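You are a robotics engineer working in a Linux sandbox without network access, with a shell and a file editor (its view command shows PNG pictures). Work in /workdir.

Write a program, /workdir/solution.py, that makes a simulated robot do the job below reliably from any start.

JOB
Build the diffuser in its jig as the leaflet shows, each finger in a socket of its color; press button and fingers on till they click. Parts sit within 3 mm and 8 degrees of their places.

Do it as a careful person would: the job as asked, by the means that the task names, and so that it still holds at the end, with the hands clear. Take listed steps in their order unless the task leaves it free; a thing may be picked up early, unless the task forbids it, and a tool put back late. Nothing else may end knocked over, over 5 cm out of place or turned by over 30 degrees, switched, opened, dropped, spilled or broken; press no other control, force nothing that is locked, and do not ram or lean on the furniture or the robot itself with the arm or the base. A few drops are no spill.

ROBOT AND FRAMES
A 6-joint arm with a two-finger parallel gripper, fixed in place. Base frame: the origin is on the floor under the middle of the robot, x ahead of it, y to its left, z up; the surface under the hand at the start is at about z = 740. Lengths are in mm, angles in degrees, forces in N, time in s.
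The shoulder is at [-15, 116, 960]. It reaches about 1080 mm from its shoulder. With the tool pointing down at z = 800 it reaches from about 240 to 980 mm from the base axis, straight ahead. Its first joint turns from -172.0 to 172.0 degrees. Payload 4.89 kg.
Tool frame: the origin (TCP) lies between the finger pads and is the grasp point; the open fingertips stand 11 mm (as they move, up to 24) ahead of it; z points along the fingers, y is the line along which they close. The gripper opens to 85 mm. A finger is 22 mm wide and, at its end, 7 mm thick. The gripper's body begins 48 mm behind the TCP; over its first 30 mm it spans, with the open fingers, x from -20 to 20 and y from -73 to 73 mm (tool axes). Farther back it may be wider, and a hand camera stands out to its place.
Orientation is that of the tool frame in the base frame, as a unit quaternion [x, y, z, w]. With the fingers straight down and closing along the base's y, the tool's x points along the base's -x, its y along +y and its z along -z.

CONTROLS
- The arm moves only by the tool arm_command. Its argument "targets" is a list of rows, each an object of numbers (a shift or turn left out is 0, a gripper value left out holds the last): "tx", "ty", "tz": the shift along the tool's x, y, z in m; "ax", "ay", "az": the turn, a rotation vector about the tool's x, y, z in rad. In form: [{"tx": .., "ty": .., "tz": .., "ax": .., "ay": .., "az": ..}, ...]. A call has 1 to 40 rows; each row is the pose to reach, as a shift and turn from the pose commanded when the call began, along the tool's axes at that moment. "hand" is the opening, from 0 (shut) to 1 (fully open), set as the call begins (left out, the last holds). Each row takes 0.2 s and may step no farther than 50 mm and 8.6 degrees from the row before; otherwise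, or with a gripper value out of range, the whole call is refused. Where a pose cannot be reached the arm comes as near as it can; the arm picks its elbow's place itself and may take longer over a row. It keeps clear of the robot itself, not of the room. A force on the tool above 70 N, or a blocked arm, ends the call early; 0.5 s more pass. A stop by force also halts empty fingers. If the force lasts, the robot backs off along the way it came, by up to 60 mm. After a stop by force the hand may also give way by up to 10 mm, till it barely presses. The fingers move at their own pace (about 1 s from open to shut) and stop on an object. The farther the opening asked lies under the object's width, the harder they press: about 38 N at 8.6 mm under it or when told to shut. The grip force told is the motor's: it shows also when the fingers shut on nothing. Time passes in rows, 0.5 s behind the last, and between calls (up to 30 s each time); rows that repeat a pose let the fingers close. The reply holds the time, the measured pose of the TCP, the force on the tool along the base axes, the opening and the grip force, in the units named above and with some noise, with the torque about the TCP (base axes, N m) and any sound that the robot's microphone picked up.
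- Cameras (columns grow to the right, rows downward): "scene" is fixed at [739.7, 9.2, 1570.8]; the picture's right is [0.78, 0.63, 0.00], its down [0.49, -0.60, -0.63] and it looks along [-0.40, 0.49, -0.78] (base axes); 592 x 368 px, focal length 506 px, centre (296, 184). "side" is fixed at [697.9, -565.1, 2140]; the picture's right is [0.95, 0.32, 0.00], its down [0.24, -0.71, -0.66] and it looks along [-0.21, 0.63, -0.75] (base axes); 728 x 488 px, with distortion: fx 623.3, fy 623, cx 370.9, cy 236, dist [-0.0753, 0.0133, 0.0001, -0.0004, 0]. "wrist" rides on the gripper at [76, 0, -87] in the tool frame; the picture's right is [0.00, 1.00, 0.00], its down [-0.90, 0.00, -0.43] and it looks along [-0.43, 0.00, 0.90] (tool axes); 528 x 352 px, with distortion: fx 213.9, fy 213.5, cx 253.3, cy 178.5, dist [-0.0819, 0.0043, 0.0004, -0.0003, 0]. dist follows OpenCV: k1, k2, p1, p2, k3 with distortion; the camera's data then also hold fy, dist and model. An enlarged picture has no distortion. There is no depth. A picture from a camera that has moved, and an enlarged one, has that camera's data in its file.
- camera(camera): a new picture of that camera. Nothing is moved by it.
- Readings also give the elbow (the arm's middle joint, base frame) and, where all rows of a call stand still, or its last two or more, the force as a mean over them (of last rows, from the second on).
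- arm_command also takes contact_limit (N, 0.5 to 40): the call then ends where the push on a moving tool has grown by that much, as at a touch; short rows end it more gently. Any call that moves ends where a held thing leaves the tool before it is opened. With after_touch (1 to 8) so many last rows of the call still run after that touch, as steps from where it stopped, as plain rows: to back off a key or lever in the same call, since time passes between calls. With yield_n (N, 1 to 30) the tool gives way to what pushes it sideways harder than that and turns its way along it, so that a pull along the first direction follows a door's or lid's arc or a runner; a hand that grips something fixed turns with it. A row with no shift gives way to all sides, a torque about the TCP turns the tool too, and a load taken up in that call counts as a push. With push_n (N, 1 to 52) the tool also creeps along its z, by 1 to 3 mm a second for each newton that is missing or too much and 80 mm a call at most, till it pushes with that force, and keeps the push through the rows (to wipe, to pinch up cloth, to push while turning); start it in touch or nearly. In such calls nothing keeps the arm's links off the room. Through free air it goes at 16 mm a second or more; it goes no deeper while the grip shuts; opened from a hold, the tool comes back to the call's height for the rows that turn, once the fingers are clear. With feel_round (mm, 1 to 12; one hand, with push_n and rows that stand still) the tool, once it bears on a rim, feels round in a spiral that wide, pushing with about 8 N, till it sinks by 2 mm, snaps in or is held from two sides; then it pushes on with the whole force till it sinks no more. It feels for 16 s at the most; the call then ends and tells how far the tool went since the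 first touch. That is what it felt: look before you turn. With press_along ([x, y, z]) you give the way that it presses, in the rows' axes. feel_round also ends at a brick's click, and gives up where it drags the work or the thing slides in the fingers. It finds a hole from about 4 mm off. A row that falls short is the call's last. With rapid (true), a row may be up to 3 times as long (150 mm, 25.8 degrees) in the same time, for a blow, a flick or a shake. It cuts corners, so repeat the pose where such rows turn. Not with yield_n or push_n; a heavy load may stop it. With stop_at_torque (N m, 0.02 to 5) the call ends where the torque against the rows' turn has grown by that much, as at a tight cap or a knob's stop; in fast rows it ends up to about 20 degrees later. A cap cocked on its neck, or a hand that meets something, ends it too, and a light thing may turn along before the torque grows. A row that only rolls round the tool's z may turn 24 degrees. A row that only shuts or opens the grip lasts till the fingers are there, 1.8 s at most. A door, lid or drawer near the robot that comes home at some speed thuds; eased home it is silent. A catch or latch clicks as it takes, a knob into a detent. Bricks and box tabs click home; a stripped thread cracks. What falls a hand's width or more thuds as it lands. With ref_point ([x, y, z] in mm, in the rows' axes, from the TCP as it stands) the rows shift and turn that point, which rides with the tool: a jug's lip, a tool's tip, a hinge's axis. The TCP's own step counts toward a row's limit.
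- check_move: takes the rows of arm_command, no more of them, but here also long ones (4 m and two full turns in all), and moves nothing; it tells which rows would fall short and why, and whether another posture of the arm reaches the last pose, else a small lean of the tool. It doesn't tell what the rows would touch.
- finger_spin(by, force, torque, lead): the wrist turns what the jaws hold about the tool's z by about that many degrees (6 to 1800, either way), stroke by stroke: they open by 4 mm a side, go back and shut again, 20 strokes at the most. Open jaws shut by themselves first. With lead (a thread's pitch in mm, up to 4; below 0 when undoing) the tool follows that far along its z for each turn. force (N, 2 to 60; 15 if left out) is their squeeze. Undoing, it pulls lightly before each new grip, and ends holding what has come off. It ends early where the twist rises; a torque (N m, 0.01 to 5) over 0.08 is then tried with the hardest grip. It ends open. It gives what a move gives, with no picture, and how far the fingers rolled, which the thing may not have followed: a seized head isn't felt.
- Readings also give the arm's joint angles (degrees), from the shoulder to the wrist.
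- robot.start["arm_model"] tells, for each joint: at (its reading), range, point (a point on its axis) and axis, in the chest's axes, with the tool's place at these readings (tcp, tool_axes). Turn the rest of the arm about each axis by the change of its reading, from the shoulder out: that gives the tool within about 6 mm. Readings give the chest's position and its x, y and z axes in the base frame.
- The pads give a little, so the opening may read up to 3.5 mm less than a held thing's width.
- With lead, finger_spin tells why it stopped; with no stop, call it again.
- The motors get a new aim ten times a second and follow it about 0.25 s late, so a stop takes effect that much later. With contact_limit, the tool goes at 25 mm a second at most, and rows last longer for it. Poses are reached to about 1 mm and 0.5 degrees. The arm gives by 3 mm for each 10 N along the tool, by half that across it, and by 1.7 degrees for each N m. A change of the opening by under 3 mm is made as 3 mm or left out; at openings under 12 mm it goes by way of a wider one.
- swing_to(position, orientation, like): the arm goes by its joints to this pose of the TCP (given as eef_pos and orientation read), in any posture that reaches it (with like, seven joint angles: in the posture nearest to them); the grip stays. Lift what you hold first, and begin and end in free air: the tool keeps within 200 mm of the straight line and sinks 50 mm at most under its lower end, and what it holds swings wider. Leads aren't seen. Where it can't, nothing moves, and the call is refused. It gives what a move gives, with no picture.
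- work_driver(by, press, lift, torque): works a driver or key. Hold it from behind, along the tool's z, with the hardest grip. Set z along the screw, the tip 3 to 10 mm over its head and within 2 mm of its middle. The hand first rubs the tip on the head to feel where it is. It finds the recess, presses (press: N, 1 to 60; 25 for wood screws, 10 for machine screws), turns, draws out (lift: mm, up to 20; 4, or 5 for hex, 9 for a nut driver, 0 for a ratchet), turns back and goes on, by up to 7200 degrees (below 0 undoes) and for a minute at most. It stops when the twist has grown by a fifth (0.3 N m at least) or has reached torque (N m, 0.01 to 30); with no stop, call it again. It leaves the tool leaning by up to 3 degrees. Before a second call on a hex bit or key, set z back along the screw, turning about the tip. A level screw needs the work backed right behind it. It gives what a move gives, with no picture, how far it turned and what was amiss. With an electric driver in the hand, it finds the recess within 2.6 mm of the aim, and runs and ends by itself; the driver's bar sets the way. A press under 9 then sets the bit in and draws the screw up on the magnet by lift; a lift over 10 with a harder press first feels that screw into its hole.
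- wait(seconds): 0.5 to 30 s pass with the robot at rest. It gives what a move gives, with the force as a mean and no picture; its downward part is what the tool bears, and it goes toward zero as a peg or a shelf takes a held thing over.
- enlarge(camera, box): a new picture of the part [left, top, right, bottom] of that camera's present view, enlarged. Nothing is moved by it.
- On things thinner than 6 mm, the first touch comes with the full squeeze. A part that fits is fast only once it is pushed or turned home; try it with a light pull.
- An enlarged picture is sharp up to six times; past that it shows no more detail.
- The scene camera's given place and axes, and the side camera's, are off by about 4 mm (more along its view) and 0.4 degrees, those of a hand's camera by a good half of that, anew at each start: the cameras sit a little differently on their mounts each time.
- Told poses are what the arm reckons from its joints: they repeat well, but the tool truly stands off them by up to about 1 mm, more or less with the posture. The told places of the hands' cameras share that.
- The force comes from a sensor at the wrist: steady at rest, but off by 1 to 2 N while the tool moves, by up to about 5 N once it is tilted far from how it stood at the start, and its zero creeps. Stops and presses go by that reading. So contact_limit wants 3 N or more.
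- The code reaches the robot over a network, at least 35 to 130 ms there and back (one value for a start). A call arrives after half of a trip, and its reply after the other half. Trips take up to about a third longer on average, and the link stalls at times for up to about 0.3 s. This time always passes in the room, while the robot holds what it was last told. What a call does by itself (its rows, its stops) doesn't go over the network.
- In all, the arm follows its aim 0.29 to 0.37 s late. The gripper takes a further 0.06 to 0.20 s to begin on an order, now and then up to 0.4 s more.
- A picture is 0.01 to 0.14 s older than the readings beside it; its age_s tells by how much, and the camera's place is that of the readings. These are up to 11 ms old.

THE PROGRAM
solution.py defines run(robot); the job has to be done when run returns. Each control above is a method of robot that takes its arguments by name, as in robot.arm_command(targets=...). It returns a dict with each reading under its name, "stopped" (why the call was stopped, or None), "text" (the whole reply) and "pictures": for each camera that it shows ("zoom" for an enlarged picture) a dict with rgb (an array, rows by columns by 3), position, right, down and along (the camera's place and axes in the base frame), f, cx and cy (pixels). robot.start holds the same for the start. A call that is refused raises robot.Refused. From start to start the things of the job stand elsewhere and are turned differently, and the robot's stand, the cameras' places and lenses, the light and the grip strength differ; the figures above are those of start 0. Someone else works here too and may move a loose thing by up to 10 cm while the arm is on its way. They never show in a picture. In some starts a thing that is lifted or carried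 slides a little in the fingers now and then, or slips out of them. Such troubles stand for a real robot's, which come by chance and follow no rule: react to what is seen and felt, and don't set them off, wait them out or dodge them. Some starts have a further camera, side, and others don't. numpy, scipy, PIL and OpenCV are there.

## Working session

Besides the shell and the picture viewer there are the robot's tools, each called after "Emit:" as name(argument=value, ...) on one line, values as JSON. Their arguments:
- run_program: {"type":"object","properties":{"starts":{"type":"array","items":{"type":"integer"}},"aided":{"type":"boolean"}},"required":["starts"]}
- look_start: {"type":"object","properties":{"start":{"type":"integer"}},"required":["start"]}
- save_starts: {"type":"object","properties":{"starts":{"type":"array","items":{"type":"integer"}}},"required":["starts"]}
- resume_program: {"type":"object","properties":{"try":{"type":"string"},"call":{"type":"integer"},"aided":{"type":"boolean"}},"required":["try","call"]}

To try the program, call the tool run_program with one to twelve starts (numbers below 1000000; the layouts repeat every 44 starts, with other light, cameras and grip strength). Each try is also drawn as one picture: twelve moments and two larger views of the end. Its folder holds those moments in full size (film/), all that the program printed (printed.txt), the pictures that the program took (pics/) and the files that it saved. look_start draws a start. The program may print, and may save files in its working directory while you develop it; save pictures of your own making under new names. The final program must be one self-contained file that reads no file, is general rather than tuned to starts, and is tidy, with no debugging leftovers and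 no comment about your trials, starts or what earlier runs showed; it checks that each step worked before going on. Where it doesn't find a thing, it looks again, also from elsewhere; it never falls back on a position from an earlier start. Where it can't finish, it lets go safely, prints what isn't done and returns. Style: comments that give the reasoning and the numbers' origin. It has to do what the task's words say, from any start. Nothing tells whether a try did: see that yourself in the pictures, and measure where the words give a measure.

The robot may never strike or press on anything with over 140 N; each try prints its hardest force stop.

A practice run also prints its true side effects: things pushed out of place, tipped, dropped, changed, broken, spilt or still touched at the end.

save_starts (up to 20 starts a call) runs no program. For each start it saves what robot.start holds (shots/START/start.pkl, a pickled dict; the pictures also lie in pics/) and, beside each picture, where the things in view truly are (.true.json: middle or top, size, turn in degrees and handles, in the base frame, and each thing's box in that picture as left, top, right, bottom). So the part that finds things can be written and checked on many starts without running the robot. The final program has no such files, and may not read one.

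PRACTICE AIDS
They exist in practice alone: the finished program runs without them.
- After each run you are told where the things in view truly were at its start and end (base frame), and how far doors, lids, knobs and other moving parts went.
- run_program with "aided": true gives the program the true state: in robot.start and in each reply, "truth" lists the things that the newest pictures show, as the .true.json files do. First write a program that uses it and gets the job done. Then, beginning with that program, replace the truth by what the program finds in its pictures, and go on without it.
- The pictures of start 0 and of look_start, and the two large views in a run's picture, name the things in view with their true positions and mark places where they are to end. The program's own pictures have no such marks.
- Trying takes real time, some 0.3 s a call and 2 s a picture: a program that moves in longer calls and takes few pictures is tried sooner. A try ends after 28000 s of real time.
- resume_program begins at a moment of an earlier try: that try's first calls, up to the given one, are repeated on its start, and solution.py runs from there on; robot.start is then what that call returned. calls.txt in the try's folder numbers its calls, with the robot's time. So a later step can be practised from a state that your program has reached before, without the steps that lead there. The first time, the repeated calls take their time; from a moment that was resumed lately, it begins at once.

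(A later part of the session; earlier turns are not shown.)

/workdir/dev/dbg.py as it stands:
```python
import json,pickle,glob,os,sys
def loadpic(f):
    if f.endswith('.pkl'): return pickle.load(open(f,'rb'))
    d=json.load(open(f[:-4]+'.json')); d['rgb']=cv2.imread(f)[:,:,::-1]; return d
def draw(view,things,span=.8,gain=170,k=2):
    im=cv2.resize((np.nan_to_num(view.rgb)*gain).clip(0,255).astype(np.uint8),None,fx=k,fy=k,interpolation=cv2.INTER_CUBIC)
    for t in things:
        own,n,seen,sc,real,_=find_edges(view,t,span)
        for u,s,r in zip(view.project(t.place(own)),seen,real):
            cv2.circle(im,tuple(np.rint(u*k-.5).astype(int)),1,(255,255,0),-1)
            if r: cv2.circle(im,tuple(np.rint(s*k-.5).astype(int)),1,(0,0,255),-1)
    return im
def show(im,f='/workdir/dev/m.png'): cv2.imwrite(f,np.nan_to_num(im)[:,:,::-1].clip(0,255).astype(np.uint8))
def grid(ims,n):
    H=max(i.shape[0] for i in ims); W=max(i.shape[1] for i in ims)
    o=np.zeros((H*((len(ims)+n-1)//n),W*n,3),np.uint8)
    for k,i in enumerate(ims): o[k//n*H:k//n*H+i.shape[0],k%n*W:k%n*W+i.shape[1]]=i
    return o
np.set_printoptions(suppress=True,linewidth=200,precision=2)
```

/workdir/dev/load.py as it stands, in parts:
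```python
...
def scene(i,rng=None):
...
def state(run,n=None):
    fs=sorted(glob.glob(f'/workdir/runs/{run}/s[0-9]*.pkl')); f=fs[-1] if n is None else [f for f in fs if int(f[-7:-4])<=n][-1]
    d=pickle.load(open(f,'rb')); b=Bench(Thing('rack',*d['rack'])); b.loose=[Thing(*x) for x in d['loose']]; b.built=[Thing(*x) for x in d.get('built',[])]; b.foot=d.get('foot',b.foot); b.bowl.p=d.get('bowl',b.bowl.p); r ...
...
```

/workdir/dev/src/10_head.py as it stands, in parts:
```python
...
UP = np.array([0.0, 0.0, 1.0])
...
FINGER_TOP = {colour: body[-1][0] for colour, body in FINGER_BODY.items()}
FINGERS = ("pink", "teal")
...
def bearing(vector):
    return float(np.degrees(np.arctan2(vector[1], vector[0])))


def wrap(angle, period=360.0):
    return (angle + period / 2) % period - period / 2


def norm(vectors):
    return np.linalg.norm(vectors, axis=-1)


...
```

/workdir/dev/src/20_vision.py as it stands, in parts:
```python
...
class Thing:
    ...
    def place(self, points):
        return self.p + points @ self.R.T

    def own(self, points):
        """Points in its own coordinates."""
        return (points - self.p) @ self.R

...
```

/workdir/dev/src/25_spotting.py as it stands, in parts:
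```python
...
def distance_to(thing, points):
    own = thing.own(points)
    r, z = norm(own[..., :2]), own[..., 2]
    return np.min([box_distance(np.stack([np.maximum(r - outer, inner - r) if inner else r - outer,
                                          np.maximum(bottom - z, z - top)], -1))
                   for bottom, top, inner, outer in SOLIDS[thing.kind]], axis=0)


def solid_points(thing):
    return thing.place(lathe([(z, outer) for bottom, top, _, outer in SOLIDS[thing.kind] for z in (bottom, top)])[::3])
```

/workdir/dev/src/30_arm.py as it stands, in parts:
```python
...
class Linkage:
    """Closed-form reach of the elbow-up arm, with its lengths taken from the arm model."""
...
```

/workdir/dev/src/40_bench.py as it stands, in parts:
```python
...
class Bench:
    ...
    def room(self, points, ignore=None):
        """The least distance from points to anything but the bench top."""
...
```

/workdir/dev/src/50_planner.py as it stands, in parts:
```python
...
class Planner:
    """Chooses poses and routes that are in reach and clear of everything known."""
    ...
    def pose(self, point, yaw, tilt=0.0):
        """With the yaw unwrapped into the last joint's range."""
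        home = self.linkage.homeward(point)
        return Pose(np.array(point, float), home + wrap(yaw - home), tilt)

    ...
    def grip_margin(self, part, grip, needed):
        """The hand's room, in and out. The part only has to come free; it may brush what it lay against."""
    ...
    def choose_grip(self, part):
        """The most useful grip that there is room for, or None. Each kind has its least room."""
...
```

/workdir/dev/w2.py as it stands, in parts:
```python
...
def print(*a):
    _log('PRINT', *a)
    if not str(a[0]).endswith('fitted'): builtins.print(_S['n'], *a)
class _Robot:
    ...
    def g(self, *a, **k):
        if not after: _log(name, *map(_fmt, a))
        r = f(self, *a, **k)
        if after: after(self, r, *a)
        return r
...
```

```bash
cd /workdir/dev; cat src/30_arm.py; cat load.py; cat t22.py; cat t23.py; cat t7.py; cat wrap.py; cat mk.sh
```

```text
# ------------------------------------------------------------ hand and arm

FULL_OPENING, PAD_HALF = 85.0, 11.0
CAMERA_AT = np.array([75.7, 0.0, -87.0])
TIP_LINE = 0.06     # the fingertips show from 3.5 degrees under the camera's axis on


@dataclass(frozen=True, eq=False)
class Pose:
    """A tool pose with the closing line level.

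    yaw is the heading of the camera's side; it is not wrapped, so that a move
    never turns through the last joint's stop. tilt swings the fingers toward
    that heading, which lifts the camera.
    """
    p: np.ndarray
    yaw: float
    tilt: float = 0.0

    @cached_property
    def R(self):
        ahead = heading(self.yaw)
        return np.c_[ahead, np.cross(-UP, ahead), -UP] @ turn([0, self.tilt, 0])

    def shifted(self, shift):
        return Pose(self.p + shift, self.yaw, self.tilt)

    def at(self, point):
        return Pose(np.array(point, float), self.yaw, self.tilt)

    def place(self, points):
        return self.p + points @ self.R.T

    def own(self, points):
        return (points - self.p) @ self.R

    def line_to(self, goal, step=45.0, angle=8.0):
        """Evenly spaced poses up to goal; the defaults stay under a row's 50 mm and 8.6 degrees."""
        swing = np.hypot(goal.yaw - self.yaw, goal.tilt - self.tilt)
        count = max(1, int(np.ceil(max(norm(goal.p - self.p) / step, swing / angle))))
        return [Pose(self.p + t * (goal.p - self.p), self.yaw + t * (goal.yaw - self.yaw),
                     self.tilt + t * (goal.tilt - self.tilt)) for t in np.arange(1, count + 1) / count]


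def tip_lead(opening):
    """How far the fingertips stand ahead of the TCP; they swing on 57.5 mm links (checked by touch)."""
    return np.sqrt(57.5 ** 2 - (opening / 2 - 5.7) ** 2) - 33.4


def tip_drop(opening, tilt):
    """How far the pads' lowest corner lies under the TCP."""
    return tip_lead(opening) * np.cos(np.radians(tilt)) + PAD_HALF * abs(np.sin(np.radians(tilt)))


def box_points(low, high, spacing):
    ticks = [np.linspace(a, b, int(np.ceil((b - a) / spacing)) + 1) for a, b in zip(low, high)]
    return np.stack(np.meshgrid(*ticks), -1).reshape(-1, 3)


@lru_cache(maxsize=None)
def hand_points(opening):
    """Points over the hand's surface in tool coordinates: (the pads' ends, all the rest)."""
    gap, tip = opening / 2, tip_lead(opening)
    pad = box_points([-PAD_HALF, gap, tip - 8], [PAD_HALF, gap + 7, tip], 4)
    # Sections of a finger as (z, half width, inner y, outer y), from pad to housing.
    sections = np.array([(tip - 8, 11, gap, gap + 14), (tip - 36, 12, gap, gap + 15),
                         (tip - 48, 20, gap, gap + 31), (-68, 20, 10, max(66, gap + 31)),
                         (-92, 20, 10, max(66, gap + 31))])
    links = []
    for z in np.arange(sections[0, 0], sections[-1, 0], -7):
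        half, inner, outer = (np.interp(-z, -sections[:, 0], sections[:, k]) for k in (1, 2, 3))
        links += [(x, y, z) for x in (-half, 0, half) for y in (inner, (inner + outer) / 2, outer)]
    mirror = np.array([1, -1, 1])
    housing = lathe([(-64, 22)] + [(z, 39) for z in range(-85, -200, -22)])[::4]
    camera = CAMERA_AT + box_points([-14, -14, -27], [14, 14, 1], 14) @ turn([0, -25.5, 0]).T
    back_box = box_points([-58, -13, -122], [-36, 13, -72], 13)
    return np.r_[pad, pad * mirror], np.r_[links, links * mirror, housing, camera, back_box]


def jaw_points(opening):
    """Points that fill the space between the pads."""
    return box_points([-PAD_HALF, -opening / 2, tip_lead(opening) - 36], [PAD_HALF, opening / 2, tip_lead(opening)], 5)


class Linkage:
    """Closed-form reach of the elbow-up arm, with its lengths taken from the arm model."""

    def __init__(self, start):
        model = start["arm_model"]
        chest = np.array(start["chest position"], float)
        points, tcp = chest + np.array(model["point"]), chest + np.array(model["tcp"])
        self.base = points[0]
        out, side = heading(model["at"][0]), heading(model["at"][0] + 90)
        flat = [np.array([(p - self.base) @ out, p[2]]) for p in points]
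        self.upper, self.fore = norm(flat[3] - flat[1]), norm(flat[4] - flat[3])
        self.offset = (points[6] - self.base) @ side
        self.tool = (tcp - points[5]) @ np.array(model["tool_axes"])[2]
        wrist = tcp - self.tool * np.array(model["tool_axes"])[2]
        self.link = norm(wrist - points[5])

    def homeward(self, point):
        """The yaw with the last joint in mid-range: the camera faces the robot."""
        return bearing(point - self.base) + 172

    def wrist(self, pose):
        """Middles of the three wrist housings, or None if the pose is out of easy reach."""
        x, _, z = pose.R.T
        last = pose.p - self.tool * z
        spoke = (last - self.base)[:2]
        if norm(spoke) < 1.3 * self.offset:
            return None
        swing = bearing(spoke) - np.degrees(np.arcsin(self.offset / norm(spoke)))
        side = heading(swing + 90)
        link = np.cross(side, z)
        if norm(link) < 0.45:       # within 27 degrees of the wrist's singular pose
            return None
        link /= norm(link)
        middle = last + self.link * link
        span = np.hypot((middle - self.base) @ heading(swing), middle[2] - self.base[2])
        bend = (span ** 2 - self.upper ** 2 - self.fore ** 2) / (2 * self.upper * self.fore)
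        roll = np.degrees(np.arctan2(np.cross(link, x) @ z, link @ x))
        # The elbow's range is 2 to 164 degrees and the last joint's +-175; keep inside.
        if not np.cos(np.radians(152)) < bend < np.cos(np.radians(11)) or abs(roll) > 169:
            return None
        return np.array([last, middle, middle - self.offset * side])


class Arm:
    """Sends poses as rows and keeps track of the commanded pose that rows count from."""

    def __init__(self, robot):
        self.robot = robot
        self.reading = robot.start
        self.linkage = Linkage(robot.start)
        self.opening = self.width
        self.clicked = False
        self.pose = Pose(self.p, self.linkage.homeward(self.p))
        self.resume_from_reading()

    @property
    def p(self):
        return np.array(self.reading["eef_pos"], float)

    @property
    def width(self):
        return float(self.reading["gripper_width"])

    @property
    def force(self):
        return np.array(self.reading["contact_force"], float)

    @property
    def tool(self):
        """The pose as read; it lies up to 1 mm off the commanded one."""
        return Thing("tool", self.p, Rotation.from_quat(self.reading["orientation"]).as_matrix())

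    def resume_from_reading(self):
        self.R = self.tool.R
        yaw = self.pose.yaw + wrap(bearing(self.R[:, 1]) + 90 - self.pose.yaw)
        self.pose = Pose(self.p, yaw, float(np.degrees(np.arctan2(self.R[:, 2] @ heading(yaw), -self.R[2, 2]))))

    def rows(self, poses):
        return [dict(zip(("tx", "ty", "tz", "ax", "ay", "az"),
                         map(float, np.r_[(pose.p - self.pose.p) @ self.R / 1000,
                                          Rotation.from_matrix(self.R.T @ pose.R).as_rotvec()])))
                for pose in poses]

    def send(self, poses, **options):
        """Runs the poses; False if the arm was stopped or fell short on the way."""
        for first in range(0, len(poses), 40):
            part = poses[first:first + 40]
            self.reading = self.robot.arm_command(targets=self.rows(part), **options)
            heard = [line for line in self.reading["text"].splitlines() if line.startswith("heard")]
            self.clicked |= any("snap" in line or "click" in line for line in heard)
            # A load bends the arm off its aim; without one, such a gap means that it fell short.
            short = norm(self.p - part[-1].p) > 8 and norm(self.force) < 6 and first + 40 >= len(poses)
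            if self.reading["stopped"] or short or "out of reach" in self.reading["text"]:
                self.stopped_on(part)
                return False
            self.pose, self.R = part[-1], part[-1].R
        return True

    def stopped_on(self, poses):
        """After a touch the commanded pose lies on the rows' line, else it is the measured one."""
        way = poses[-1].p - self.pose.p
        if "lies on" in self.reading["text"] and norm(way) > 0:
            self.pose = self.pose.shifted(way * ((self.p - self.pose.p) @ way) / (way @ way))
        else:
            self.resume_from_reading()

    def set_hand(self, opening):
        """Opens to so many mm, or shuts with 0. The call lasts till the fingers are there."""
        if opening == 0 or abs(opening - self.width) > 1:
            self.send([self.pose], hand=opening / FULL_OPENING)
        self.opening = self.width

    def slide(self, point, step=12.0):
        """A short straight move that ends at rest."""
        goal = self.pose.at(point)
        return self.send(self.pose.line_to(goal, step) + [goal])

    def feel(self, point, limit, step=5.0):
        """Goes straight toward point; True if it met a push of limit N on the way."""
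        return not self.send(self.pose.line_to(self.pose.at(point), step), contact_limit=limit)

    def centre_on(self, point):
        """Takes out the sideways part of the arm's standing error, as far as joint friction lets it."""
        for _ in range(3):
            error = level(point - self.p, 0)
            if norm(error) < 0.55:
                break
            self.slide(self.pose.p + 0.8 * error)
import glob
for _f in sorted(glob.glob('/workdir/dev/src/*.py'))+['/workdir/dev/dbg.py']: exec(compile(open(_f).read(),_f,'exec'))
import time
def truth_of(i):
    th={}
    for f in glob.glob(f'/workdir/shots/{i}/pics/*.true.json'):
        for t in json.load(open(f))['things']: th[(t['name'],tuple(t['centre']))]=t
    return list(th.values())
KIND={v:k for k,v in NAMES.items()}; KIND['center button']='button'
def true_thing(t):
    k=KIND[t['name']]; c=np.array(t['centre'],float)
    if k in FINGERS:
        mid=(FINGER_TOP[k]-8)/2
        if t['tilt']<30: return Thing(k,c-mid*UP,np.eye(3))
        a=t['yaw']+TIPOFF; return lying_finger(k,c-mid*heading(a),a,740.)
    return Thing(k,level(c,740),turn((t['yaw']+30)*UP))
TIPOFF=0
def bowl_of(th):
    for n,o in (('diffuser bowl',[0,0,0]),('lamp lens',[277,-97,0]),('red gift box lid flap',[6,333,0])):
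        for t in th:
            if t['name']==n: return level(np.array(t['centre'])+o,740)
def scene(i,rng=None):
    s=pickle.load(open(f'/workdir/shots/{i}/start.pkl','rb')); th=truth_of(i); B=bowl_of(th)
    if B is None: B=level({4:(526,626),8:(526,555),9:(456,696),13:(562,590),16:(491,590)}[i],740)
    R=turn(-45*UP); b=Bench(Thing('rack',B-R@JIG_FROM_RACK,R))
    for t in th:
        if t['name'] in KIND:
            t=dict(t)
            if rng is not None: t['yaw']=rng.uniform(0,360)
            b.loose.append(true_thing(t))
    return s,b,Planner(Linkage(s),b)
def build(b,n):
    b.built=[Thing(k,b.bowl.p+SEAT[k]*UP,turn(225*UP)) for k in ('baffle','plate','button')]
    b.built+=[Thing(socket_colour(k),b.built[1].place(socket_offset(k)+8*UP),np.eye(3)) for k in (0,2,4,1,3,5)[:n]]
def pic(run,n):
    d=pickle.load(open(glob.glob(f'/workdir/runs/{run:03d}_start*/p{n:03d}.pkl')[0] if isinstance(run,int) else f'/workdir/runs/{run}/p{n:03d}.pkl','rb')); d['rgb']=cv2.imdecode(d['rgb'],1)
    v=View(d,d['mount'],d['white']); v.tool=Thing('tool',*d['tool']); v.width=d['width']; v.truth=d['truth']; return v
def state(run,n=None):
    fs=sorted(glob.glob(f'/workdir/runs/{run}/s[0-9]*.pkl')); f=fs[-1] if n is None else [f for f in fs if int(f[-7:-4])<=n][-1]
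    d=pickle.load(open(f,'rb')); b=Bench(Thing('rack',*d['rack'])); b.loose=[Thing(*x) for x in d['loose']]; b.built=[Thing(*x) for x in d.get('built',[])]; b.foot=d.get('foot',b.foot); b.bowl.p=d.get('bowl',b.bowl.p); return b
def ortho(v,b,us,vs,h=0,step=1.):
    u,w=np.meshgrid(np.arange(*us,step),np.arange(vs[1],vs[0],-step)); P=b.station.place(np.stack([u,w,0*u+h],-1))
    return (np.nan_to_num(v.sample(v.project(P)))*200).clip(0,255).astype(np.uint8)
def raw(v,g=200): return (np.nan_to_num(v.rgb)*g).clip(0,255).astype(np.uint8)
exec(open('load.py').read())
s=pickle.load(open('/workdir/shots/17/start.pkl','rb')); b=state('019_start61',240); P=Planner(Linkage(s),b)
for p in b.loose: print(p.kind,b.station.own(p.p).round(1),(p.axis@b.station.R).round(2))
f=b.loose[-1]; t=time.time(); g=P.choose_grip(f); print(time.time()-t, g and (b.station.own(g.pose.p).round(),g.pose.yaw,g.pose.tilt,g.opening,g.hover.p-g.pose.p,P.grip_margin(f,g,0)))
exec(open('load.py').read())
s=pickle.load(open('/workdir/shots/7/start.pkl','rb'))
for n,p,a in ((388,[523.25,615.77],-57),(400,[517.26,611.79],-56),(414,[508.59,602.03],-74)):
    b=state('023_start95',n); P=Planner(Linkage(s),b); b.loose=[lying_finger('teal',np.array(p+[0]),a,b.table+FACE_HOME)]; f=b.loose[0]
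    print([(q.kind,b.station.own(q.p)[:2].round()) for q in b.built[3:]], b.station.own(f.place(np.outer((-8,24.7),UP)))[:,:2].round())
    t=time.time(); g=P.choose_grip(f); print(time.time()-t, g and (b.station.own(g.pose.p).round(),g.pose.yaw,g.pose.tilt,g.opening,g.hover.p-g.pose.p,P.grip_margin(f,g,0)))
exec(open('/workdir/dev/load.py').read())
import collections
from multiprocessing import Pool
mode=sys.argv[1]
def job(k):
    rng=np.random.default_rng(k)
    i=rng.integers(20); s,b,P=scene(i,rng); b.loose=[]; b.foot=(rng.uniform(-.09,.09),185); build(b,k%6)
    c=FINGERS[k%6//3]; a=rng.uniform(0,360); floor=740.
    if mode=='bench':
        m=b.station.place(np.array([rng.uniform(-200,260),rng.uniform(-140,135),0]))
        if norm(m-b.bowl.p)<90: return
    elif mode=='jig': m=b.bowl.p+rng.uniform(50,90)*heading(rng.uniform(0,360))
    elif mode=='plate': m=b.bowl.p+rng.uniform(20,52)*heading(rng.uniform(0,360)); floor+=FACE_HOME
    elif mode=='rack': m=b.rack.place(np.array([rng.uniform(-35,35),rng.uniform(-60,60),0])); floor+=RACK_TOP
    f=lying_finger(c,m-MIDDLE[c]*heading(a),a,floor)
    if k%7==0: f=Thing(c,level(m,floor+PEG),np.eye(3))
    if b.room(f.place(lathe(FINGER_BODY[c]+FINGER_PEG[c])[::3]))<-.5: return
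    b.loose=[f]; t=time.time(); g=P.choose_grip(f); t=time.time()-t
    return (i,k%6,b.station.own(m)[:2].round(),round(norm((m-b.bowl.p)[:2])),'up' if f.upright else round(wrap(a-bearing(m-b.bowl.p),180)),round(norm((f.p-P.linkage.base)[:2]))),g,t,g and P.grip_margin(f,g,0)
C=collections.Counter(); T=[]
for r in filter(None,Pool(2).map(job,range(int(sys.argv[2])),5)):
    d,g,t,m=r; T.append(t)
    if g is None: print(*d)
    C['none' if g is None else 'direct' if not g.shifting else 'shift' if m>=SCANT else 'tight']+=1
print(mode,dict(C),np.percentile(T,[50,90,99,100]))


# ---- development logging only
import pickle, builtins, traceback
np.set_printoptions(suppress=True, precision=2, linewidth=250)
_LOG = open('log.txt', 'w'); _S = {'n': 0, 'truth': [], 'job': None, 'pic': None}
def _log(*a):
    j = _S['job']; builtins.print(f"[{_S['n']:3d} {j.arm.reading['time'] if j else 0:6.1f}]", *a, file=_LOG, flush=True)
def print(*a):
    _log('PRINT', *a)
    if not str(a[0]).endswith('fitted'): builtins.print(_S['n'], *a)
class _Robot:
    def __init__(s, r): s.r = r; s.start = r.start; s.Refused = r.Refused
    def __getattr__(s, name):
        def call(**kw):
            r = getattr(s.r, name)(**kw); _S['n'] += 1
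            if r.get('pictures'):
                _S['truth'] = r.get('truth', []); pic = list(r['pictures'].values())[0]; j = _S['job']
                pickle.dump(dict(pic, position=pic['position'] - np.mean(j.eyes.offsets + [pic['position'] - j.arm.tool.place(CAMERA_AT)], 0), rgb=cv2.imencode('.png', np.asarray(pic['rgb']))[1], tool=(j.arm.tool.p, j.arm.tool.R), width=j.arm.width, held=j.held and (j.held.kind, j.held.p, j.held.R), mount=j.eyes.mount, white=j.eyes.white, truth=_S['truth']), open(f"p{_S['n']:03d}.pkl", 'wb'))
            if name == 'arm_command':
                extra = [l[:110] for l in r['text'].splitlines() if l.split(':')[0] not in ('time', 'eef_pos', 'orientation', 'contact_force', 'mean force', 'moment', 'gripper_width', 'finger_force', 'joint angles', 'elbow', 'chest position', 'chest axes') and not l.startswith('joints allow')]
                extra = [e for e in extra if not e.startswith('stops so far')]
                if extra or len(kw) > 1 or _S.get('all'): _log('    .', {k: round(v, 2) for k, v in kw.items() if k != 'targets'}, r['eef_pos'], 'F', r['contact_force'], 'w', r['gripper_width'], r['finger_force'], [e.split(':')[0] if 'changed by' in e else e for e in extra])
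            return r
        return call
def _fmt(x):
    if isinstance(x, Thing): return f"<{x.kind} {x.p} ax{x.axis} x{bearing(x.R[:,0]):.0f} m{x.match:.2f}>"
    if isinstance(x, Pose): return f"P({x.p} {x.yaw:.0f} {x.tilt:.1f})"
    if isinstance(x, Grip): return f"G({_fmt(x.pose)} open {x.opening:.0f} {'shift' if x.shifting else ''} way {(x.hover.p - x.pose.p).round()})"
    return '' if callable(x) or isinstance(x, View) else str(x)
_NAME = dict(NAMES, button='center button')
def _truth(t):
    mid = t.place(UP * {'pink': 13.8, 'teal': 8.35, 'baffle': 12.5, 'plate': 11, 'button': 8.7, 'bowl': 56}[t.kind])
    c = [x for x in _S['truth'] if x['name'] == _NAME.get(t.kind, 'diffuser bowl')]
    if not c: return ''
    x = min(c, key=lambda x: norm(mid - x['centre'])); return f"true-own {(x['centre'] - mid).round(1)} tilt {x['tilt']} yaw {x['yaw']}"
def _wrap(cls, name, after=None):
    f = getattr(cls, name)
    def g(self, *a, **k):
        if not after: _log(name, *map(_fmt, a))
        r = f(self, *a, **k)
        if after: after(self, r, *a)
        return r
    setattr(cls, name, g)
for _n in ('pick', 'set_aside', 'survey', 'let_go', 'search', 'study'): _wrap(Worker, _n)
for _n in ('fit_on_post', 'fit_finger', 'stand_in_rack', 'plug_in', 'press_home', 'true_up', 'touch_down'): _wrap(Job, _n)
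_track = track
def track(views, guess, freedom, *a, **k):
    t = _track(views, guess, freedom, *a, **k)
    if guess.kind != 'hole': _log('  track', _fmt(t), 'd', guess.own(t.p).round(1), 'dax', (t.axis @ guess.R)[:2], _truth(t))
    return t
def _state(self, r, *a):
    b = self.bench; _log('  loose', [(p.kind, *b.station.own(p.middle)[:2].round().astype(int).tolist()) for p in b.loose])
    pickle.dump(dict(args=a, rack=(b.rack.p, b.rack.R), bowl=b.bowl.p, foot=b.foot, loose=[(p.kind, p.p, p.R) for p in b.loose], built=[(p.kind, p.p, p.R) for p in b.built]), open(f"s{_S['n']:03d}.pkl", 'wb'))
_wrap(Worker, 'scan', _state)
_wrap(Bench, 'update_jig', lambda s, r, v: _state(_S['job'], r))
_wrap(Bench, 'find_leaflet', lambda s, r, v: _log('foot', s.foot))
_wrap(Eyes, 'calibrate', lambda s, r, *a: _log('calib', s.mount, _fmt(r[0]), r[1], s.white))
_wrap(Arm, 'centre_on', lambda s, r, p: _log('    centred', (s.p - p)[:2]))
_sf = socket_filled
def socket_filled(view, home):
    r = _sf(view, home); m = [float(np.nanmedian(tone(view.sample(view.project(home.place(lathe([(0, radius)])))[None]), home.kind))) for radius in (1.0, SOCKET_RING - 1)]
    _S.setdefault('sf', []).append(round(m[0] / m[1], 2))
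    if r or m[0] / m[1] > .25: _log('  mouth/ring', round(m[0] / m[1], 2), r, _truth(home))
    return r
_pick = Worker.pick
def _pick2(self, part):
    g = self.planner.choose_grip(part); _log('  grip', _fmt(g)); return _pick(self, part)
Worker.pick = _pick2
_press = Job.press
def _press2(self):
    _S['all'] = 1
    try: _press(self)
    finally: _S['all'] = 0
Job.press = _press2
_init = Job.__init__
def _init2(self, robot):
    _init(self, robot); _S['job'] = self
Job.__init__ = _init2
_run = run
def run(robot):
    try: _run(_Robot(robot))
    except Exception: builtins.print(traceback.format_exc()[-1200:])
    _log('ratios', sorted(_S.get('sf', [])))
#!/bin/sh
cd /workdir/dev; cat src/*.py $1 > ../solution.py; cd /tmp; python3 -m pyflakes /workdir/solution.py 2>/dev/null | head; python3 -c "exec(open('/workdir/solution.py').read())"; date
```

```bash
cd /workdir/dev; cat src/25_spotting.py | sed -n 1,150p; cat t4.py; ls /workdir; ls /workdir/shots 2>/dev/null
```

```text
# ------------------------------------------------- spotting things from afar

def spot_rack(view, table, robot_at):
    """The rack, a 2 x 3 grid of holes in a board paler than its mat, or None."""
    middle = view.p + view.R[:, 2] * (table + RACK_TOP - view.p[2]) / view.R[2, 2]
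    step = max(0.8, 0.7 * view.depth(middle) / view.focal[0])
    rgb, points = view.from_above(middle, 400 * step, step)
    spots = np.reshape([patch.mean(0) for patch in blobs(dark_spots(rgb, points, 24, 0.75), points, 35, 260)], (-1, 3))
    board = np.array([(x, y, RACK_TOP) for x in (-33, 0, 33) for y in (-60, -25, 25, 60)])
    around = np.array([(x, y, 0) for x in (-56, 0, 56) for y in (-82, -25, 25, 82) if x or abs(y) > 80])
    best, best_score = None, 0.0
    for a, b in zip(*np.nonzero(abs(norm(spots[:, None] - spots) - 50) < 4)):
        R = turn((bearing(spots[b] - spots[a]) - 90) * UP)
        if R[:, 1] @ (spots[a] - robot_at) < 0:     # its y axis is the one that leads away from the robot
            continue
        for hole in RACK_HOLES[:4]:
            rack = Thing("rack", spots[a] - R @ hole, R)
            gaps = norm(rack.place(RACK_HOLES)[:, None] - spots)
            hits = gaps.min(1) < 5
            if hits.sum() < 4:                      # fingers may stand in a hole or two
                continue
            pale, dim = (np.nan_to_num(view.sample(view.project(rack.place(grid))[None])[0, :, 1])
                         for grid in (board, around))
            contrast = np.percentile(pale, 20) / (np.median(dim) + 1e-3)
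            score = hits.sum() + min(contrast, 2)
            if contrast > 1.25 and score > best_score:
                seen, own = spots[gaps.argmin(1)][hits], RACK_HOLES[hits]
                twist = np.sum(((seen - seen.mean(0)) @ [1, 1j, 0]) * np.conj((own - own.mean(0)) @ [1, 1j, 0]))
                R_fit = turn(np.degrees(np.angle(twist)) * UP)
                best, best_score = Thing("rack", seen.mean(0) - R_fit @ own.mean(0), R_fit), score
    return best


def spot_plates(rgb, points, floor):
    """Plates, by their ring of pink and teal sockets 40 mm apart."""
    rings = {colour: np.reshape([patch.mean(0) for patch in blobs(purity(rgb, colour) > 0.1, points, 70, 340)], (-1, 3))
             for colour in FINGERS}
    found = []
    for pink in rings["pink"]:
        for teal in rings["teal"][abs(norm(rings["teal"] - pink) - SOCKET_CIRCLE) < 4]:
            for side in (120, -120):
                angle = bearing(teal - pink) + side
                plate = Thing("plate", level(pink - SOCKET_CIRCLE * heading(angle), floor), turn(angle * UP))
                hits = sum(norm((rings[socket_colour(k)] - plate.place(socket_offset(k)))[:, :2]).min() < 6
                           for k in range(6))
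                if hits >= 4 and all(norm(other.p - plate.p) > 30 for other in found):
                    found.append(plate)
    return found


@lru_cache(maxsize=None)
def finger_stencil(colour, angle):
    """A lying finger from above at 1 px a mm, shoulder in the middle: positive on it, negative round it."""
    shape = np.zeros((81, 81), np.uint8)
    finger = lying_finger(colour, np.zeros(3), angle, 0.0)
    for points, _ in MODELS[colour]:
        corners = np.rint((finger.place(points)[:, :2] + 40) * 16).astype(np.int32)
        cv2.fillConvexPoly(shape, cv2.convexHull(corners), 1, shift=4)
    border = cv2.dilate(shape, disc(3)) - shape
    return ((shape - 0.6 * border) / shape.sum()).astype(np.float32)


def spot_fingers(rgb, points, colour, floor, least=0.55):
    """Lying fingers in a top view at 1 px a mm. A patch may hold several that touch."""
    labels, _ = ndimage.label(purity(rgb, colour) > 0.12)
    found = []
    for number, window in enumerate(ndimage.find_objects(labels), 1):
        window = tuple(slice(max(side.start - 5, 0), side.stop + 5) for side in window)
        mask, places = (labels[window] == number).astype(np.float32), points[window]
        while 150 < mask.sum() < 1900:      # from half a short finger to three long ones
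            scores = [cv2.filter2D(mask, -1, finger_stencil(colour, angle), borderType=cv2.BORDER_CONSTANT)
                      for angle in range(0, 360, 10)]
            k, row, column = np.unravel_index(np.argmax(scores), np.shape(scores))
            if scores[k][row, column] < least:
                break
            found.append(lying_finger(colour, places[row, column], 10 * k, floor))
            mask[distance_to(found[-1], places) < 2] = 0
    return found


def spot_strays(rgb, points, floor, smallest):
    """Patches of a finger's colour of any shape; each is taken for a finger on its peg for now."""
    return [Thing(colour, level(patch.mean(0), floor + PEG), np.eye(3)) for colour in FINGERS
            for patch in blobs(ndimage.binary_opening(purity(rgb, colour) > 0.12, disc(2)), points, smallest, 1200)]


def socket_filled(view, socket):
    """An empty socket has a dark mouth in its coloured ring; a finger covers it."""
    mouth, ring = (np.nanmedian(tone(view.sample(view.project(socket.place(lathe([(0, radius)])))[None]), socket.kind))
                   for radius in (1.0, SOCKET_RING - 1))
    return bool(mouth > 0.4 * ring)


def spot_standing_fingers(view, holes):
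    """Fingers that stand in these holes: their colour shows all along the axis."""
    found = []
    for hole in holes:
        for colour in FINGERS:
            pixels = view.project(hole + np.linspace(0, FINGER_TOP[colour], 8)[:, None] * UP)
            if np.mean(purity(view.sample(pixels[None]), colour) > 0.12) > 0.8:
                found.append(Thing(colour, hole, np.eye(3)))
    return found


def round_blobs(mask, points, smallest, largest):
    return [patch.mean(0) for patch in blobs(mask, points, smallest, largest)
            if norm(patch - patch.mean(0)).max() < 1.6 * np.sqrt(len(patch) / np.pi)]


def spot_buttons(rgb, points, floor):
    """The button is darker than the bench. Its gloss can be as bright as the mat, but is grey."""
    smooth = cv2.GaussianBlur(np.nan_to_num(rgb), (0, 0), 1.0)
    green = smooth[..., 1] / (smooth.mean(-1) + 0.01) - 1      # about 0.09 on the mat
    mat = cv2.morphologyEx(green, cv2.MORPH_CLOSE, disc(20))
    grey = (mat > 0.05) & (green < 0.4 * mat) & (smooth[..., 1] < 0.8) & np.isfinite(rgb[..., 1])
    mask = ndimage.binary_opening(ndimage.binary_fill_holes(dark_spots(rgb, points, 40, 0.6) | grey), disc(7))
    mask = ndimage.binary_propagation(ndimage.binary_erosion(mask & (abs(green) < 0.05), disc(4)), mask=mask)
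    return [Thing("button", level(middle, floor), np.eye(3)) for middle in round_blobs(mask, points, 280, 800)]


def spot_baffles(rgb, points, floor):
    """The baffle shows best by its dark bore (64 mm2) in a pale hub."""
    colourless = np.maximum(purity(rgb, "pink"), purity(rgb, "teal")) < 0.12
    mask = dark_spots(rgb, points, 13, 0.5) & ndimage.binary_erosion(colourless, disc(4))
    return [Thing("baffle", level(middle, floor), np.eye(3)) for middle in round_blobs(mask, points, 30, 100)]


def box_distance(excess):
    """Signed distance from a box, given by how much points exceed it along each axis."""
    return norm(np.maximum(excess, 0)) + np.minimum(excess.max(-1), 0)


def distance_to(thing, points):
    own = thing.own(points)
    r, z = norm(own[..., :2]), own[..., 2]
    return np.min([box_distance(np.stack([np.maximum(r - outer, inner - r) if inner else r - outer,
                                          np.maximum(bottom - z, z - top)], -1))
                   for bottom, top, inner, outer in SOLIDS[thing.kind]], axis=0)


def solid_points(thing):
    return thing.place(lathe([(z, outer) for bottom, top, _, outer in SOLIDS[thing.kind] for z in (bottom, top)])[::3])
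exec(open('/workdir/dev/load.py').read())
import collections
from multiprocessing import Pool
def job(a):
    i,rep=a; rng=np.random.default_rng(i*100+rep); out=[]
    s,b,P=scene(i,rng); b.loose=[p for p in b.loose if p.kind in FINGERS]; b.foot=(rng.uniform(-.09,.09),185)
    for f in b.loose:
        if f.upright or b.room(solid_points(f),f)<1: continue
        build(b,5); t=time.time(); g=P.choose_grip(f); t=time.time()-t
        out.append((i,b.station.own(f.middle)[:2].round(),round(wrap(bearing(f.axis)+45)),round(norm((f.p-P.linkage.base)[:2])),g,t,g and P.grip_margin(f,g,0)))
    return out
C=collections.Counter(); T=[]
for out in Pool(8).map(job,[(i,r) for i in range(20) for r in range(5)]):
    for i,p,a,r,g,t,m in out:
        T.append(t)
        if g is None or m<SCANT: print(i,p,a,r,m and round(m,1),g and (g.pose.tilt,round(g.opening)))
        C['none' if g is None else 'direct' if not g.shifting else ('shift',abs(g.pose.tilt))]+=1
print(C); print(np.percentile(T,[50,90,99,100]))
dev
pics
runs
shots
solution.py
start0
0
1
10
11
12
13
14
15
16
17
18
19
2
3
4
5
6
61
7
8
9
```

Emit:
save_starts(starts=[25])

```text
shots/25: start.pkl, pics/000_scene.true.json, pics/000_wrist.true.json, pics/000_side.true.json
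```

```bash
cd /workdir/dev; ls /workdir/runs/026_start25 | head -5; ./lg 026_start25 170 215 200
```

```text
calls.txt
film
film.png
log.txt
p002.pkl
[170 275.0] . {} [494.0, 615.6, 855.0] F [0.0, -1.2, 6.4] w 14.1 23.9 []
[171 276.3] . {} [493.9, 615.2, 854.5] F [-0.5, -1.2, 8.5] w 14.1 23.6 []
[172 277.6] . {} [493.8, 615.5, 854.2] F [-2.2, -2.0, 13.3] w 14.1 23.7 []
[173 278.9] . {} [494.5, 615.5, 853.9] F [-1.6, -2.8, 16.5] w 14.1 24.0 ['heard: snap']
[174 280.2] . {} [493.6, 615.2, 854.0] F [-0.3, 0.1, 2.0] w 14.1 24.1 []
[174 281.7] true_up
[174 281.7] let_go 45
[175 281.7] . {'hand': 0.25} [493.4, 615.1, 853.6] F [-0.6, -0.5, 0.0] w 20.7 0.1 []
[178 286.7] track <bowl [454.66 626.42 739.94] ax[-0. 0. 1.] x-45 m0.99> d [-0.9 -0.2 0.1] dax [-0. -0.] true-own [ 0.4 -0.4 0.1] tilt 0 yaw -46.0
[178 286.7] track <plate [454.96 626.44 819.34] ax[ 0. -0. 1.] x-136 m1.00> d [-0.4 -0.7 0.5] dax [0. 0.] true-own [ 0. -0.4 -0.3] tilt 0 yaw -46.0
[178 286.7] loose [('teal', 138, -235), ('teal', -33, -246), ('pink', 210, -55), ('teal', 205, -90)]
[178 286.7] mouth/ring 0.84 True true-own [ 0.6 -0.3 1.4] tilt 0 yaw -12.0
[178 286.7] PRINT long finger fitted
[178 286.7] fit_finger pink
[180 291.9] loose [('teal', 138, -235), ('teal', -33, -246), ('pink', 209, -55), ('teal', 205, -91)]
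[181 291.9] track <pink [562.37 426.39 747.87] ax[ 0.22 0.97 -0.09] x-100 m0.98> d [ 0. -0. -0.3] dax [ 0. -0.04] true-own [-0.4 -0.8 0.3] tilt 95 yaw 77.0
[181 291.9] track <pink [568.07 453.12 747.79] ax[-0.18 -0.98 -0.09] x80 m0.42> d [0. 1. 0.5] dax [ 0. -0.01] true-own [-0.6 -0.6 0.4] tilt 95 yaw 77.0
[181 291.9] grip G(P([562.87 428.61 764.32] 77 52.0) open 19 shift way [ 0. 0. 28.])
[181 291.9] pick <pink [562.37 426.39 747.87] ax[ 0.22 0.97 -0.09] x-100 m0.98>
[182 291.9] . {'hand': np.float64(0.22)} [602.6, 428.9, 900.0] F [-1.1, -0.6, -0.4] w 20.7 0.1 []
[184 301.8] track <pink [561.93 426.25 747.88] ax[ 0.22 0.97 -0.09] x-100 m0.94> d [ 0. 0.4 -0.2] dax [ 0. -0.] true-own [ 0.1 -0.7 0.3] tilt 95 yaw 77.0
[185 301.8] . {'contact_limit': 5.0} [562.9, 428.3, 768.5] F [-0.4, -2.9, 2.0] w 20.4 0.1 ['stopped in row 6']
[186 305.4] PRINT trying again: the hand touched something on its way to the long finger
[186 305.4] fit_finger pink
[188 311.8] loose [('teal', 138, -235), ('teal', -33, -246), ('pink', 209, -56), ('teal', 204, -91)]
[189 311.8] track <pink [562.08 426.67 747.77] ax[ 0.22 0.97 -0.09] x-100 m0.98> d [0. 0.4 0.8] dax [ 0. -0.05] true-own [-0.1 -1.1 0.4] tilt 95 yaw 77.0
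[189 311.8] track <pink [567.39 453.04 747.86] ax[-0.19 -0.98 -0.09] x80 m0.46> d [ 0. 0.2 -0.2] dax [ 0. -0.02] true-own [ 0.2 -0.5 0.3] tilt 95 yaw 77.0
[189 311.8] grip G(P([572.85 437.32 766.09] 340 -42.0) open 50 shift way [ 0. 0. 28.])
[189 311.8] pick <pink [562.08 426.67 747.77] ax[ 0.22 0.97 -0.09] x-100 m0.98>
[190 311.8] . {'hand': np.float64(0.59)} [556.8, 401.6, 900.2] F [0.1, -0.4, -0.5] w 49.6 0.0 []
[192 327.9] track <pink [561.74 426.78 747.79] ax[ 0.21 0.97 -0.09] x-100 m0.98> d [-0. 0.4 0. ] dax [-0. 0.01] true-own [ 0.3 -1.2 0.4] tilt 95 yaw 77.0
[193 327.9] . {'contact_limit': 5.0} [573.7, 437.1, 768.8] F [3.5, -0.5, 2.4] w 49.6 0.1 ['stopped in row 6']
[196 332.3] . {'hand': 0.0} [575.9, 434.6, 772.9] F [10.4, -7.4, 10.0] w 29.2 20.0 []
[197 334.2] . {'hand': np.float64(0.59)} [577.5, 433.4, 775.0] F [3.3, 0.4, 2.1] w 49.6 0.0 []
[198 338.2] PRINT trying again: the fingers did not close on the long finger
[198 338.2] fit_finger pink
[200 344.2] loose [('teal', 138, -235), ('teal', -33, -246), ('pink', 204, -46), ('teal', 203, -91)]
[201 344.2] track <pink [560.95 438.58 747.82] ax[ 0.53 0.84 -0.09] x-120 m0.98> d [-0. 0.4 0.4] dax [-0. -0.04] true-own [-0.2 -1.2 0.4] tilt 95 yaw 140.0
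[201 344.2] track <pink [575.61 461.61 747.85] ax[-0.56 -0.83 -0.09] x60 m0.43> d [ 0. 0.8 -0.1] dax [ 0. -0.07] true-own [ 0.1 -1.2 0.3] tilt 95 yaw 140.0
[201 344.2] grip None
[201 344.2] pick <pink [560.95 438.58 747.82] ax[ 0.53 0.84 -0.09] x-120 m0.98>
[201 344.2] PRINT trying again: there is no room to take the long finger
[201 344.2] fit_finger pink
[203 354.9] loose [('teal', 138, -235), ('teal', -33, -246), ('pink', 204, -46), ('teal', 204, -90)]
[204 354.9] track <pink [561.06 438.54 747.83] ax[ 0.53 0.84 -0.09] x-120 m0.98> d [-0. 0.3 0.2] dax [ 0. -0.04] true-own [-0.4 -1.2 0.4] tilt 95 yaw 140.0
[204 354.9] track <pink [575.87 461.53 747.84] ax[-0.55 -0.83 -0.09] x60 m0.40> d [0. 1. 0.] dax [ 0. -0.06] true-own [-0.3 -1. 0.4] tilt 95 yaw 140.0
[204 354.9] grip None
[204 354.9] pick <pink [561.06 438.54 747.83] ax[ 0.53 0.84 -0.09] x-120 m0.98>
[204 354.9] PRINT trying again: there is no room to take the long finger
[204 354.9] fit_finger pink
[206 365.1] loose [('teal', 138, -235), ('teal', -33, -246), ('pink', 204, -46), ('teal', 204, -91)]
[207 365.1] track <pink [561.08 438.52 747.84] ax[ 0.53 0.84 -0.09] x-120 m0.99> d [-0. 0.4 0.1] dax [ 0. -0.04] true-own [-0.4 -1.2 0.4] tilt 95 yaw 140.0
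[207 365.1] track <pink [575.86 461.47 747.84] ax[-0.55 -0.83 -0.09] x60 m0.40> d [0. 0.9 0.1] dax [ 0. -0.06] true-own [-0.2 -1. 0.4] tilt 95 yaw 140.0
[207 365.1] grip None
[207 365.1] pick <pink [561.08 438.52 747.84] ax[ 0.53 0.84 -0.09] x-120 m0.99>
[207 365.1] PRINT trying again: there is no room to take the long finger
[207 365.1] fit_finger pink
[209 375.1] loose [('teal', 138, -235), ('teal', -33, -246), ('pink', 204, -46), ('teal', 204, -91)]
[210 375.1] track <pink [561.07 438.51 747.84] ax[ 0.53 0.84 -0.09] x-120 m0.98> d [-0. 0.4 0.1] dax [ 0. -0.04] true-own [-0.4 -1.2 0.4] tilt 95 yaw 140.0
[210 375.1] track <pink [575.84 461.49 747.84] ax[-0.54 -0.83 -0.09] x60 m0.42> d [0. 0.9 0.1] dax [ 0. -0.05] true-own [-0.3 -1. 0.4] tilt 95 yaw 140.0
[210 375.1] grip None
[210 375.1] pick <pink [561.07 438.51 747.84] ax[ 0.53 0.84 -0.09] x-120 m0.98>
[210 375.1] PRINT trying again: there is no room to take the long finger
[210 375.1] fit_finger pink
[212 385.0] loose [('teal', 138, -235), ('teal', -33, -246), ('pink', 204, -46), ('teal', 204, -91)]
[213 385.0] track <pink [561.07 438.5 747.84] ax[ 0.53 0.84 -0.09] x-120 m0.99> d [-0. 0.4 0.1] dax [ 0. -0.04] true-own [-0.4 -1.2 0.4] tilt 95 yaw 140.0
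[213 385.0] track <pink [575.88 461.53 747.84] ax[-0.54 -0.84 -0.09] x60 m0.36> d [ 0. 0.9 -0. ] dax [ 0. -0.05] true-own [-0.4 -1. 0.4] tilt 95 yaw 140.0
[213 385.0] grip None
[213 385.0] pick <pink [561.07 438.5 747.84] ax[ 0.53 0.84 -0.09] x-120 m0.99>
[213 385.0] PRINT trying again: there is no room to take the long finger
[213 385.0] fit_finger pink
[215 395.1] loose [('teal', 138, -235), ('teal', -33, -246), ('pink', 204, -46), ('teal', 204, -91)]
```

```bash
cd /workdir/dev; cat > t24.py <<'E'
exec(open('load.py').read())
s,b0,_=scene(25)
print([(p.kind,b0.station.own(p.middle)[:2].round()) for p in b0.loose])
for n in (180,200):
    b=state('026_start25',n); P=Planner(Linkage(s),b)
    for p in b.loose: print(p.kind,b.station.own(p.place(np.outer((-8,FINGER_TOP[p.kind]),UP)))[:,:2].round().tolist())
    def show_(f):
        t=time.time(); g=P.choose_grip(f); print('  ',f.kind,round(time.time()-t,1), g and (b.station.own(g.pose.p).round(),round(wrap(g.pose.yaw-bearing(f.axis),180)),g.pose.tilt,round(g.opening),g.shifting,round(P.grip_margin(f,g,0),1)))
    f=[p for p in b.loose if p.kind=='pink'][0]; o=min([p for p in b.loose if p is not f],key=lambda p:norm(p.middle-f.middle))
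    show_(f); show_(o); b.loose.remove(o); show_(f)
E
python3 t24.py; grep -n "loose" ../runs/026_start25/log.txt | head -8
```

```text
[('baffle', array([ -75., -112.])), ('plate', array([-158.,    8.])), ('button', array([ 30., -91.])), ('pink', array([-170., -187.])), ('pink', array([   3., -195.])), ('pink', array([209., -55.])), ('teal', array([ 138., -235.])), ('teal', array([ -33., -246.])), ('teal', array([204., -90.]))]
teal [[139.0, -252.0], [136.0, -219.0]]
teal [[-17.0, -245.0], [-49.0, -248.0]]
pink [[221.0, -73.0], [196.0, -37.0]]
teal [[200.0, -106.0], [209.0, -75.0]]
   pink 2.9 (array([215., -64.,  24.]), 0, 52, 19, True, np.float64(0.8))
   teal 3.6 None
   pink 1.6 (array([214., -57.,  27.]), 35, -13, 41, True, np.float64(3.9))
teal [[139.0, -252.0], [136.0, -219.0]]
teal [[-17.0, -245.0], [-49.0, -248.0]]
pink [[210.0, -67.0], [199.0, -25.0]]
teal [[199.0, -107.0], [208.0, -76.0]]
   pink 5.0 None
   teal 3.3 None
   pink 2.9 (array([212., -44.,  26.]), -90, -42, 49, True, np.float64(2.1))
4:[ 20   31.9]   loose [('baffle', 166, -92)]
6:[ 22   35.9]   loose [('baffle', 166, -92), ('pink', 209, -56), ('teal', 204, -91)]
8:[ 24   39.4]   loose [('pink', 209, -56), ('pink', 2, -194), ('teal', 137, -236), ('teal', 204, -91), ('teal', -34, -247), ('button', 30, -91), ('baffle', -76, -111)]
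10:[ 26   43.0]   loose [('pink', 209, -56), ('teal', 137, -236), ('teal', 204, -91), ('pink', 1, -195), ('pink', -172, -188), ('teal', -33, -247), ('button', 30, -91), ('baffle', -76, -112)]
12:[ 28   46.4]   loose [('pink', 209, -56), ('teal', 137, -236), ('teal', 204, -91), ('pink', 1, -195), ('pink', -172, -188), ('teal', -33, -247), ('button', 30, -91), ('baffle', -76, -112), ('plate', -159, 8)]
14:[ 30   49.2]   loose [('pink', 209, -56), ('teal', 137, -236), ('teal', 204, -91), ('pink', 1, -195), ('pink', -172, -188), ('teal', -33, -247), ('button', 30, -91), ('baffle', -76, -112), ('plate', -159, 8)]
16:[ 32   51.6]   loose [('pink', 209, -56), ('teal', 137, -236), ('teal', 204, -91), ('teal', -33, -247), ('plate', -159, 8), ('pink', 2, -195), ('pink', -171, -187), ('button', 31, -91), ('baffle', -75, -111)]
33:[ 47   79.9]   loose [('pink', 209, -56), ('teal', 137, -236), ('teal', 204, -91), ('teal', -33, -247), ('plate', -159, 8), ('pink', 2, -195), ('pink', -171, -187), ('button', 31, -91)]
```

```bash
cd /workdir/dev; cat > t25.py <<'E'
exec(open('load.py').read())
allp=[]
for i in list(range(20))+[25]:
    s,b,P=scene(i); L=list(b.loose); out=[]
    for p in L:
        if p.kind not in FINGERS: continue
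        b.loose=[]; fixed=b.room(solid_points(p)); 
        ff=min([distance_to(q,solid_points(p)).min() for q in L if q is not p and q.kind in FINGERS]+[999])
        out.append((round(fixed),round(ff))); allp.append(b.station.own(p.middle)[:2])
    print(i,sorted(out)[:3],sorted(o[1] for o in out)[:3], len(out))
allp=np.array(allp); print(allp.min(0),allp.max(0))
E
python3 t25.py
```

```text
0 [(-2, 66), (7, 60), (32, 60)] [60, 60, 66] 6
1 [(24, 94), (31, 94), (55, 34)] [34, 34, 38] 6
2 [(2, 159), (8, 159), (47, 55)] [35, 35, 55] 6
3 [(1, 24), (7, 24), (32, 31)] [20, 20, 24] 6
4 [(27, 33), (31, 38), (41, 33)] [33, 33, 35] 6
5 [(17, 85), (30, 185), (38, 85)] [56, 56, 85] 6
6 [(16, 147), (33, 147), (60, 51)] [51, 51, 75] 6
7 [(-1, 141), (15, 46), (15, 102)] [46, 46, 61] 6
8 [(2, 116), (14, 107), (15, 107)] [31, 31, 100] 6
9 [(24, 27), (31, 133), (36, 27)] [27, 27, 53] 6
10 [(-7, 47), (18, 116), (31, 113)] [47, 47, 106] 6
11 [(31, 107), (32, 37), (38, 66)] [35, 37, 66] 6
12 [(17, 29), (35, 198), (36, 98)] [29, 29, 31] 6
13 [(-2, 39), (15, 39), (36, 128)] [36, 36, 39] 6
14 [(-8, 112), (23, 50), (25, 112)] [30, 30, 50] 6
15 [(17, 69), (25, 27), (42, 27)] [27, 27, 43] 6
16 [(11, 133), (16, 27), (21, 50)] [27, 27, 50] 6
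17 [(0, 95), (17, 103), (24, 113)] [92, 93, 95] 6
18 [(-8, 30), (0, 30), (36, 98)] [30, 30, 62] 6
19 [(0, 86), (11, 40), (31, 40)] [40, 40, 86] 6
25 [(1, 1), (4, 1), (64, 115)] [1, 1, 43] 6
[-192.33 -328.8 ] [278.56 135.01]
```

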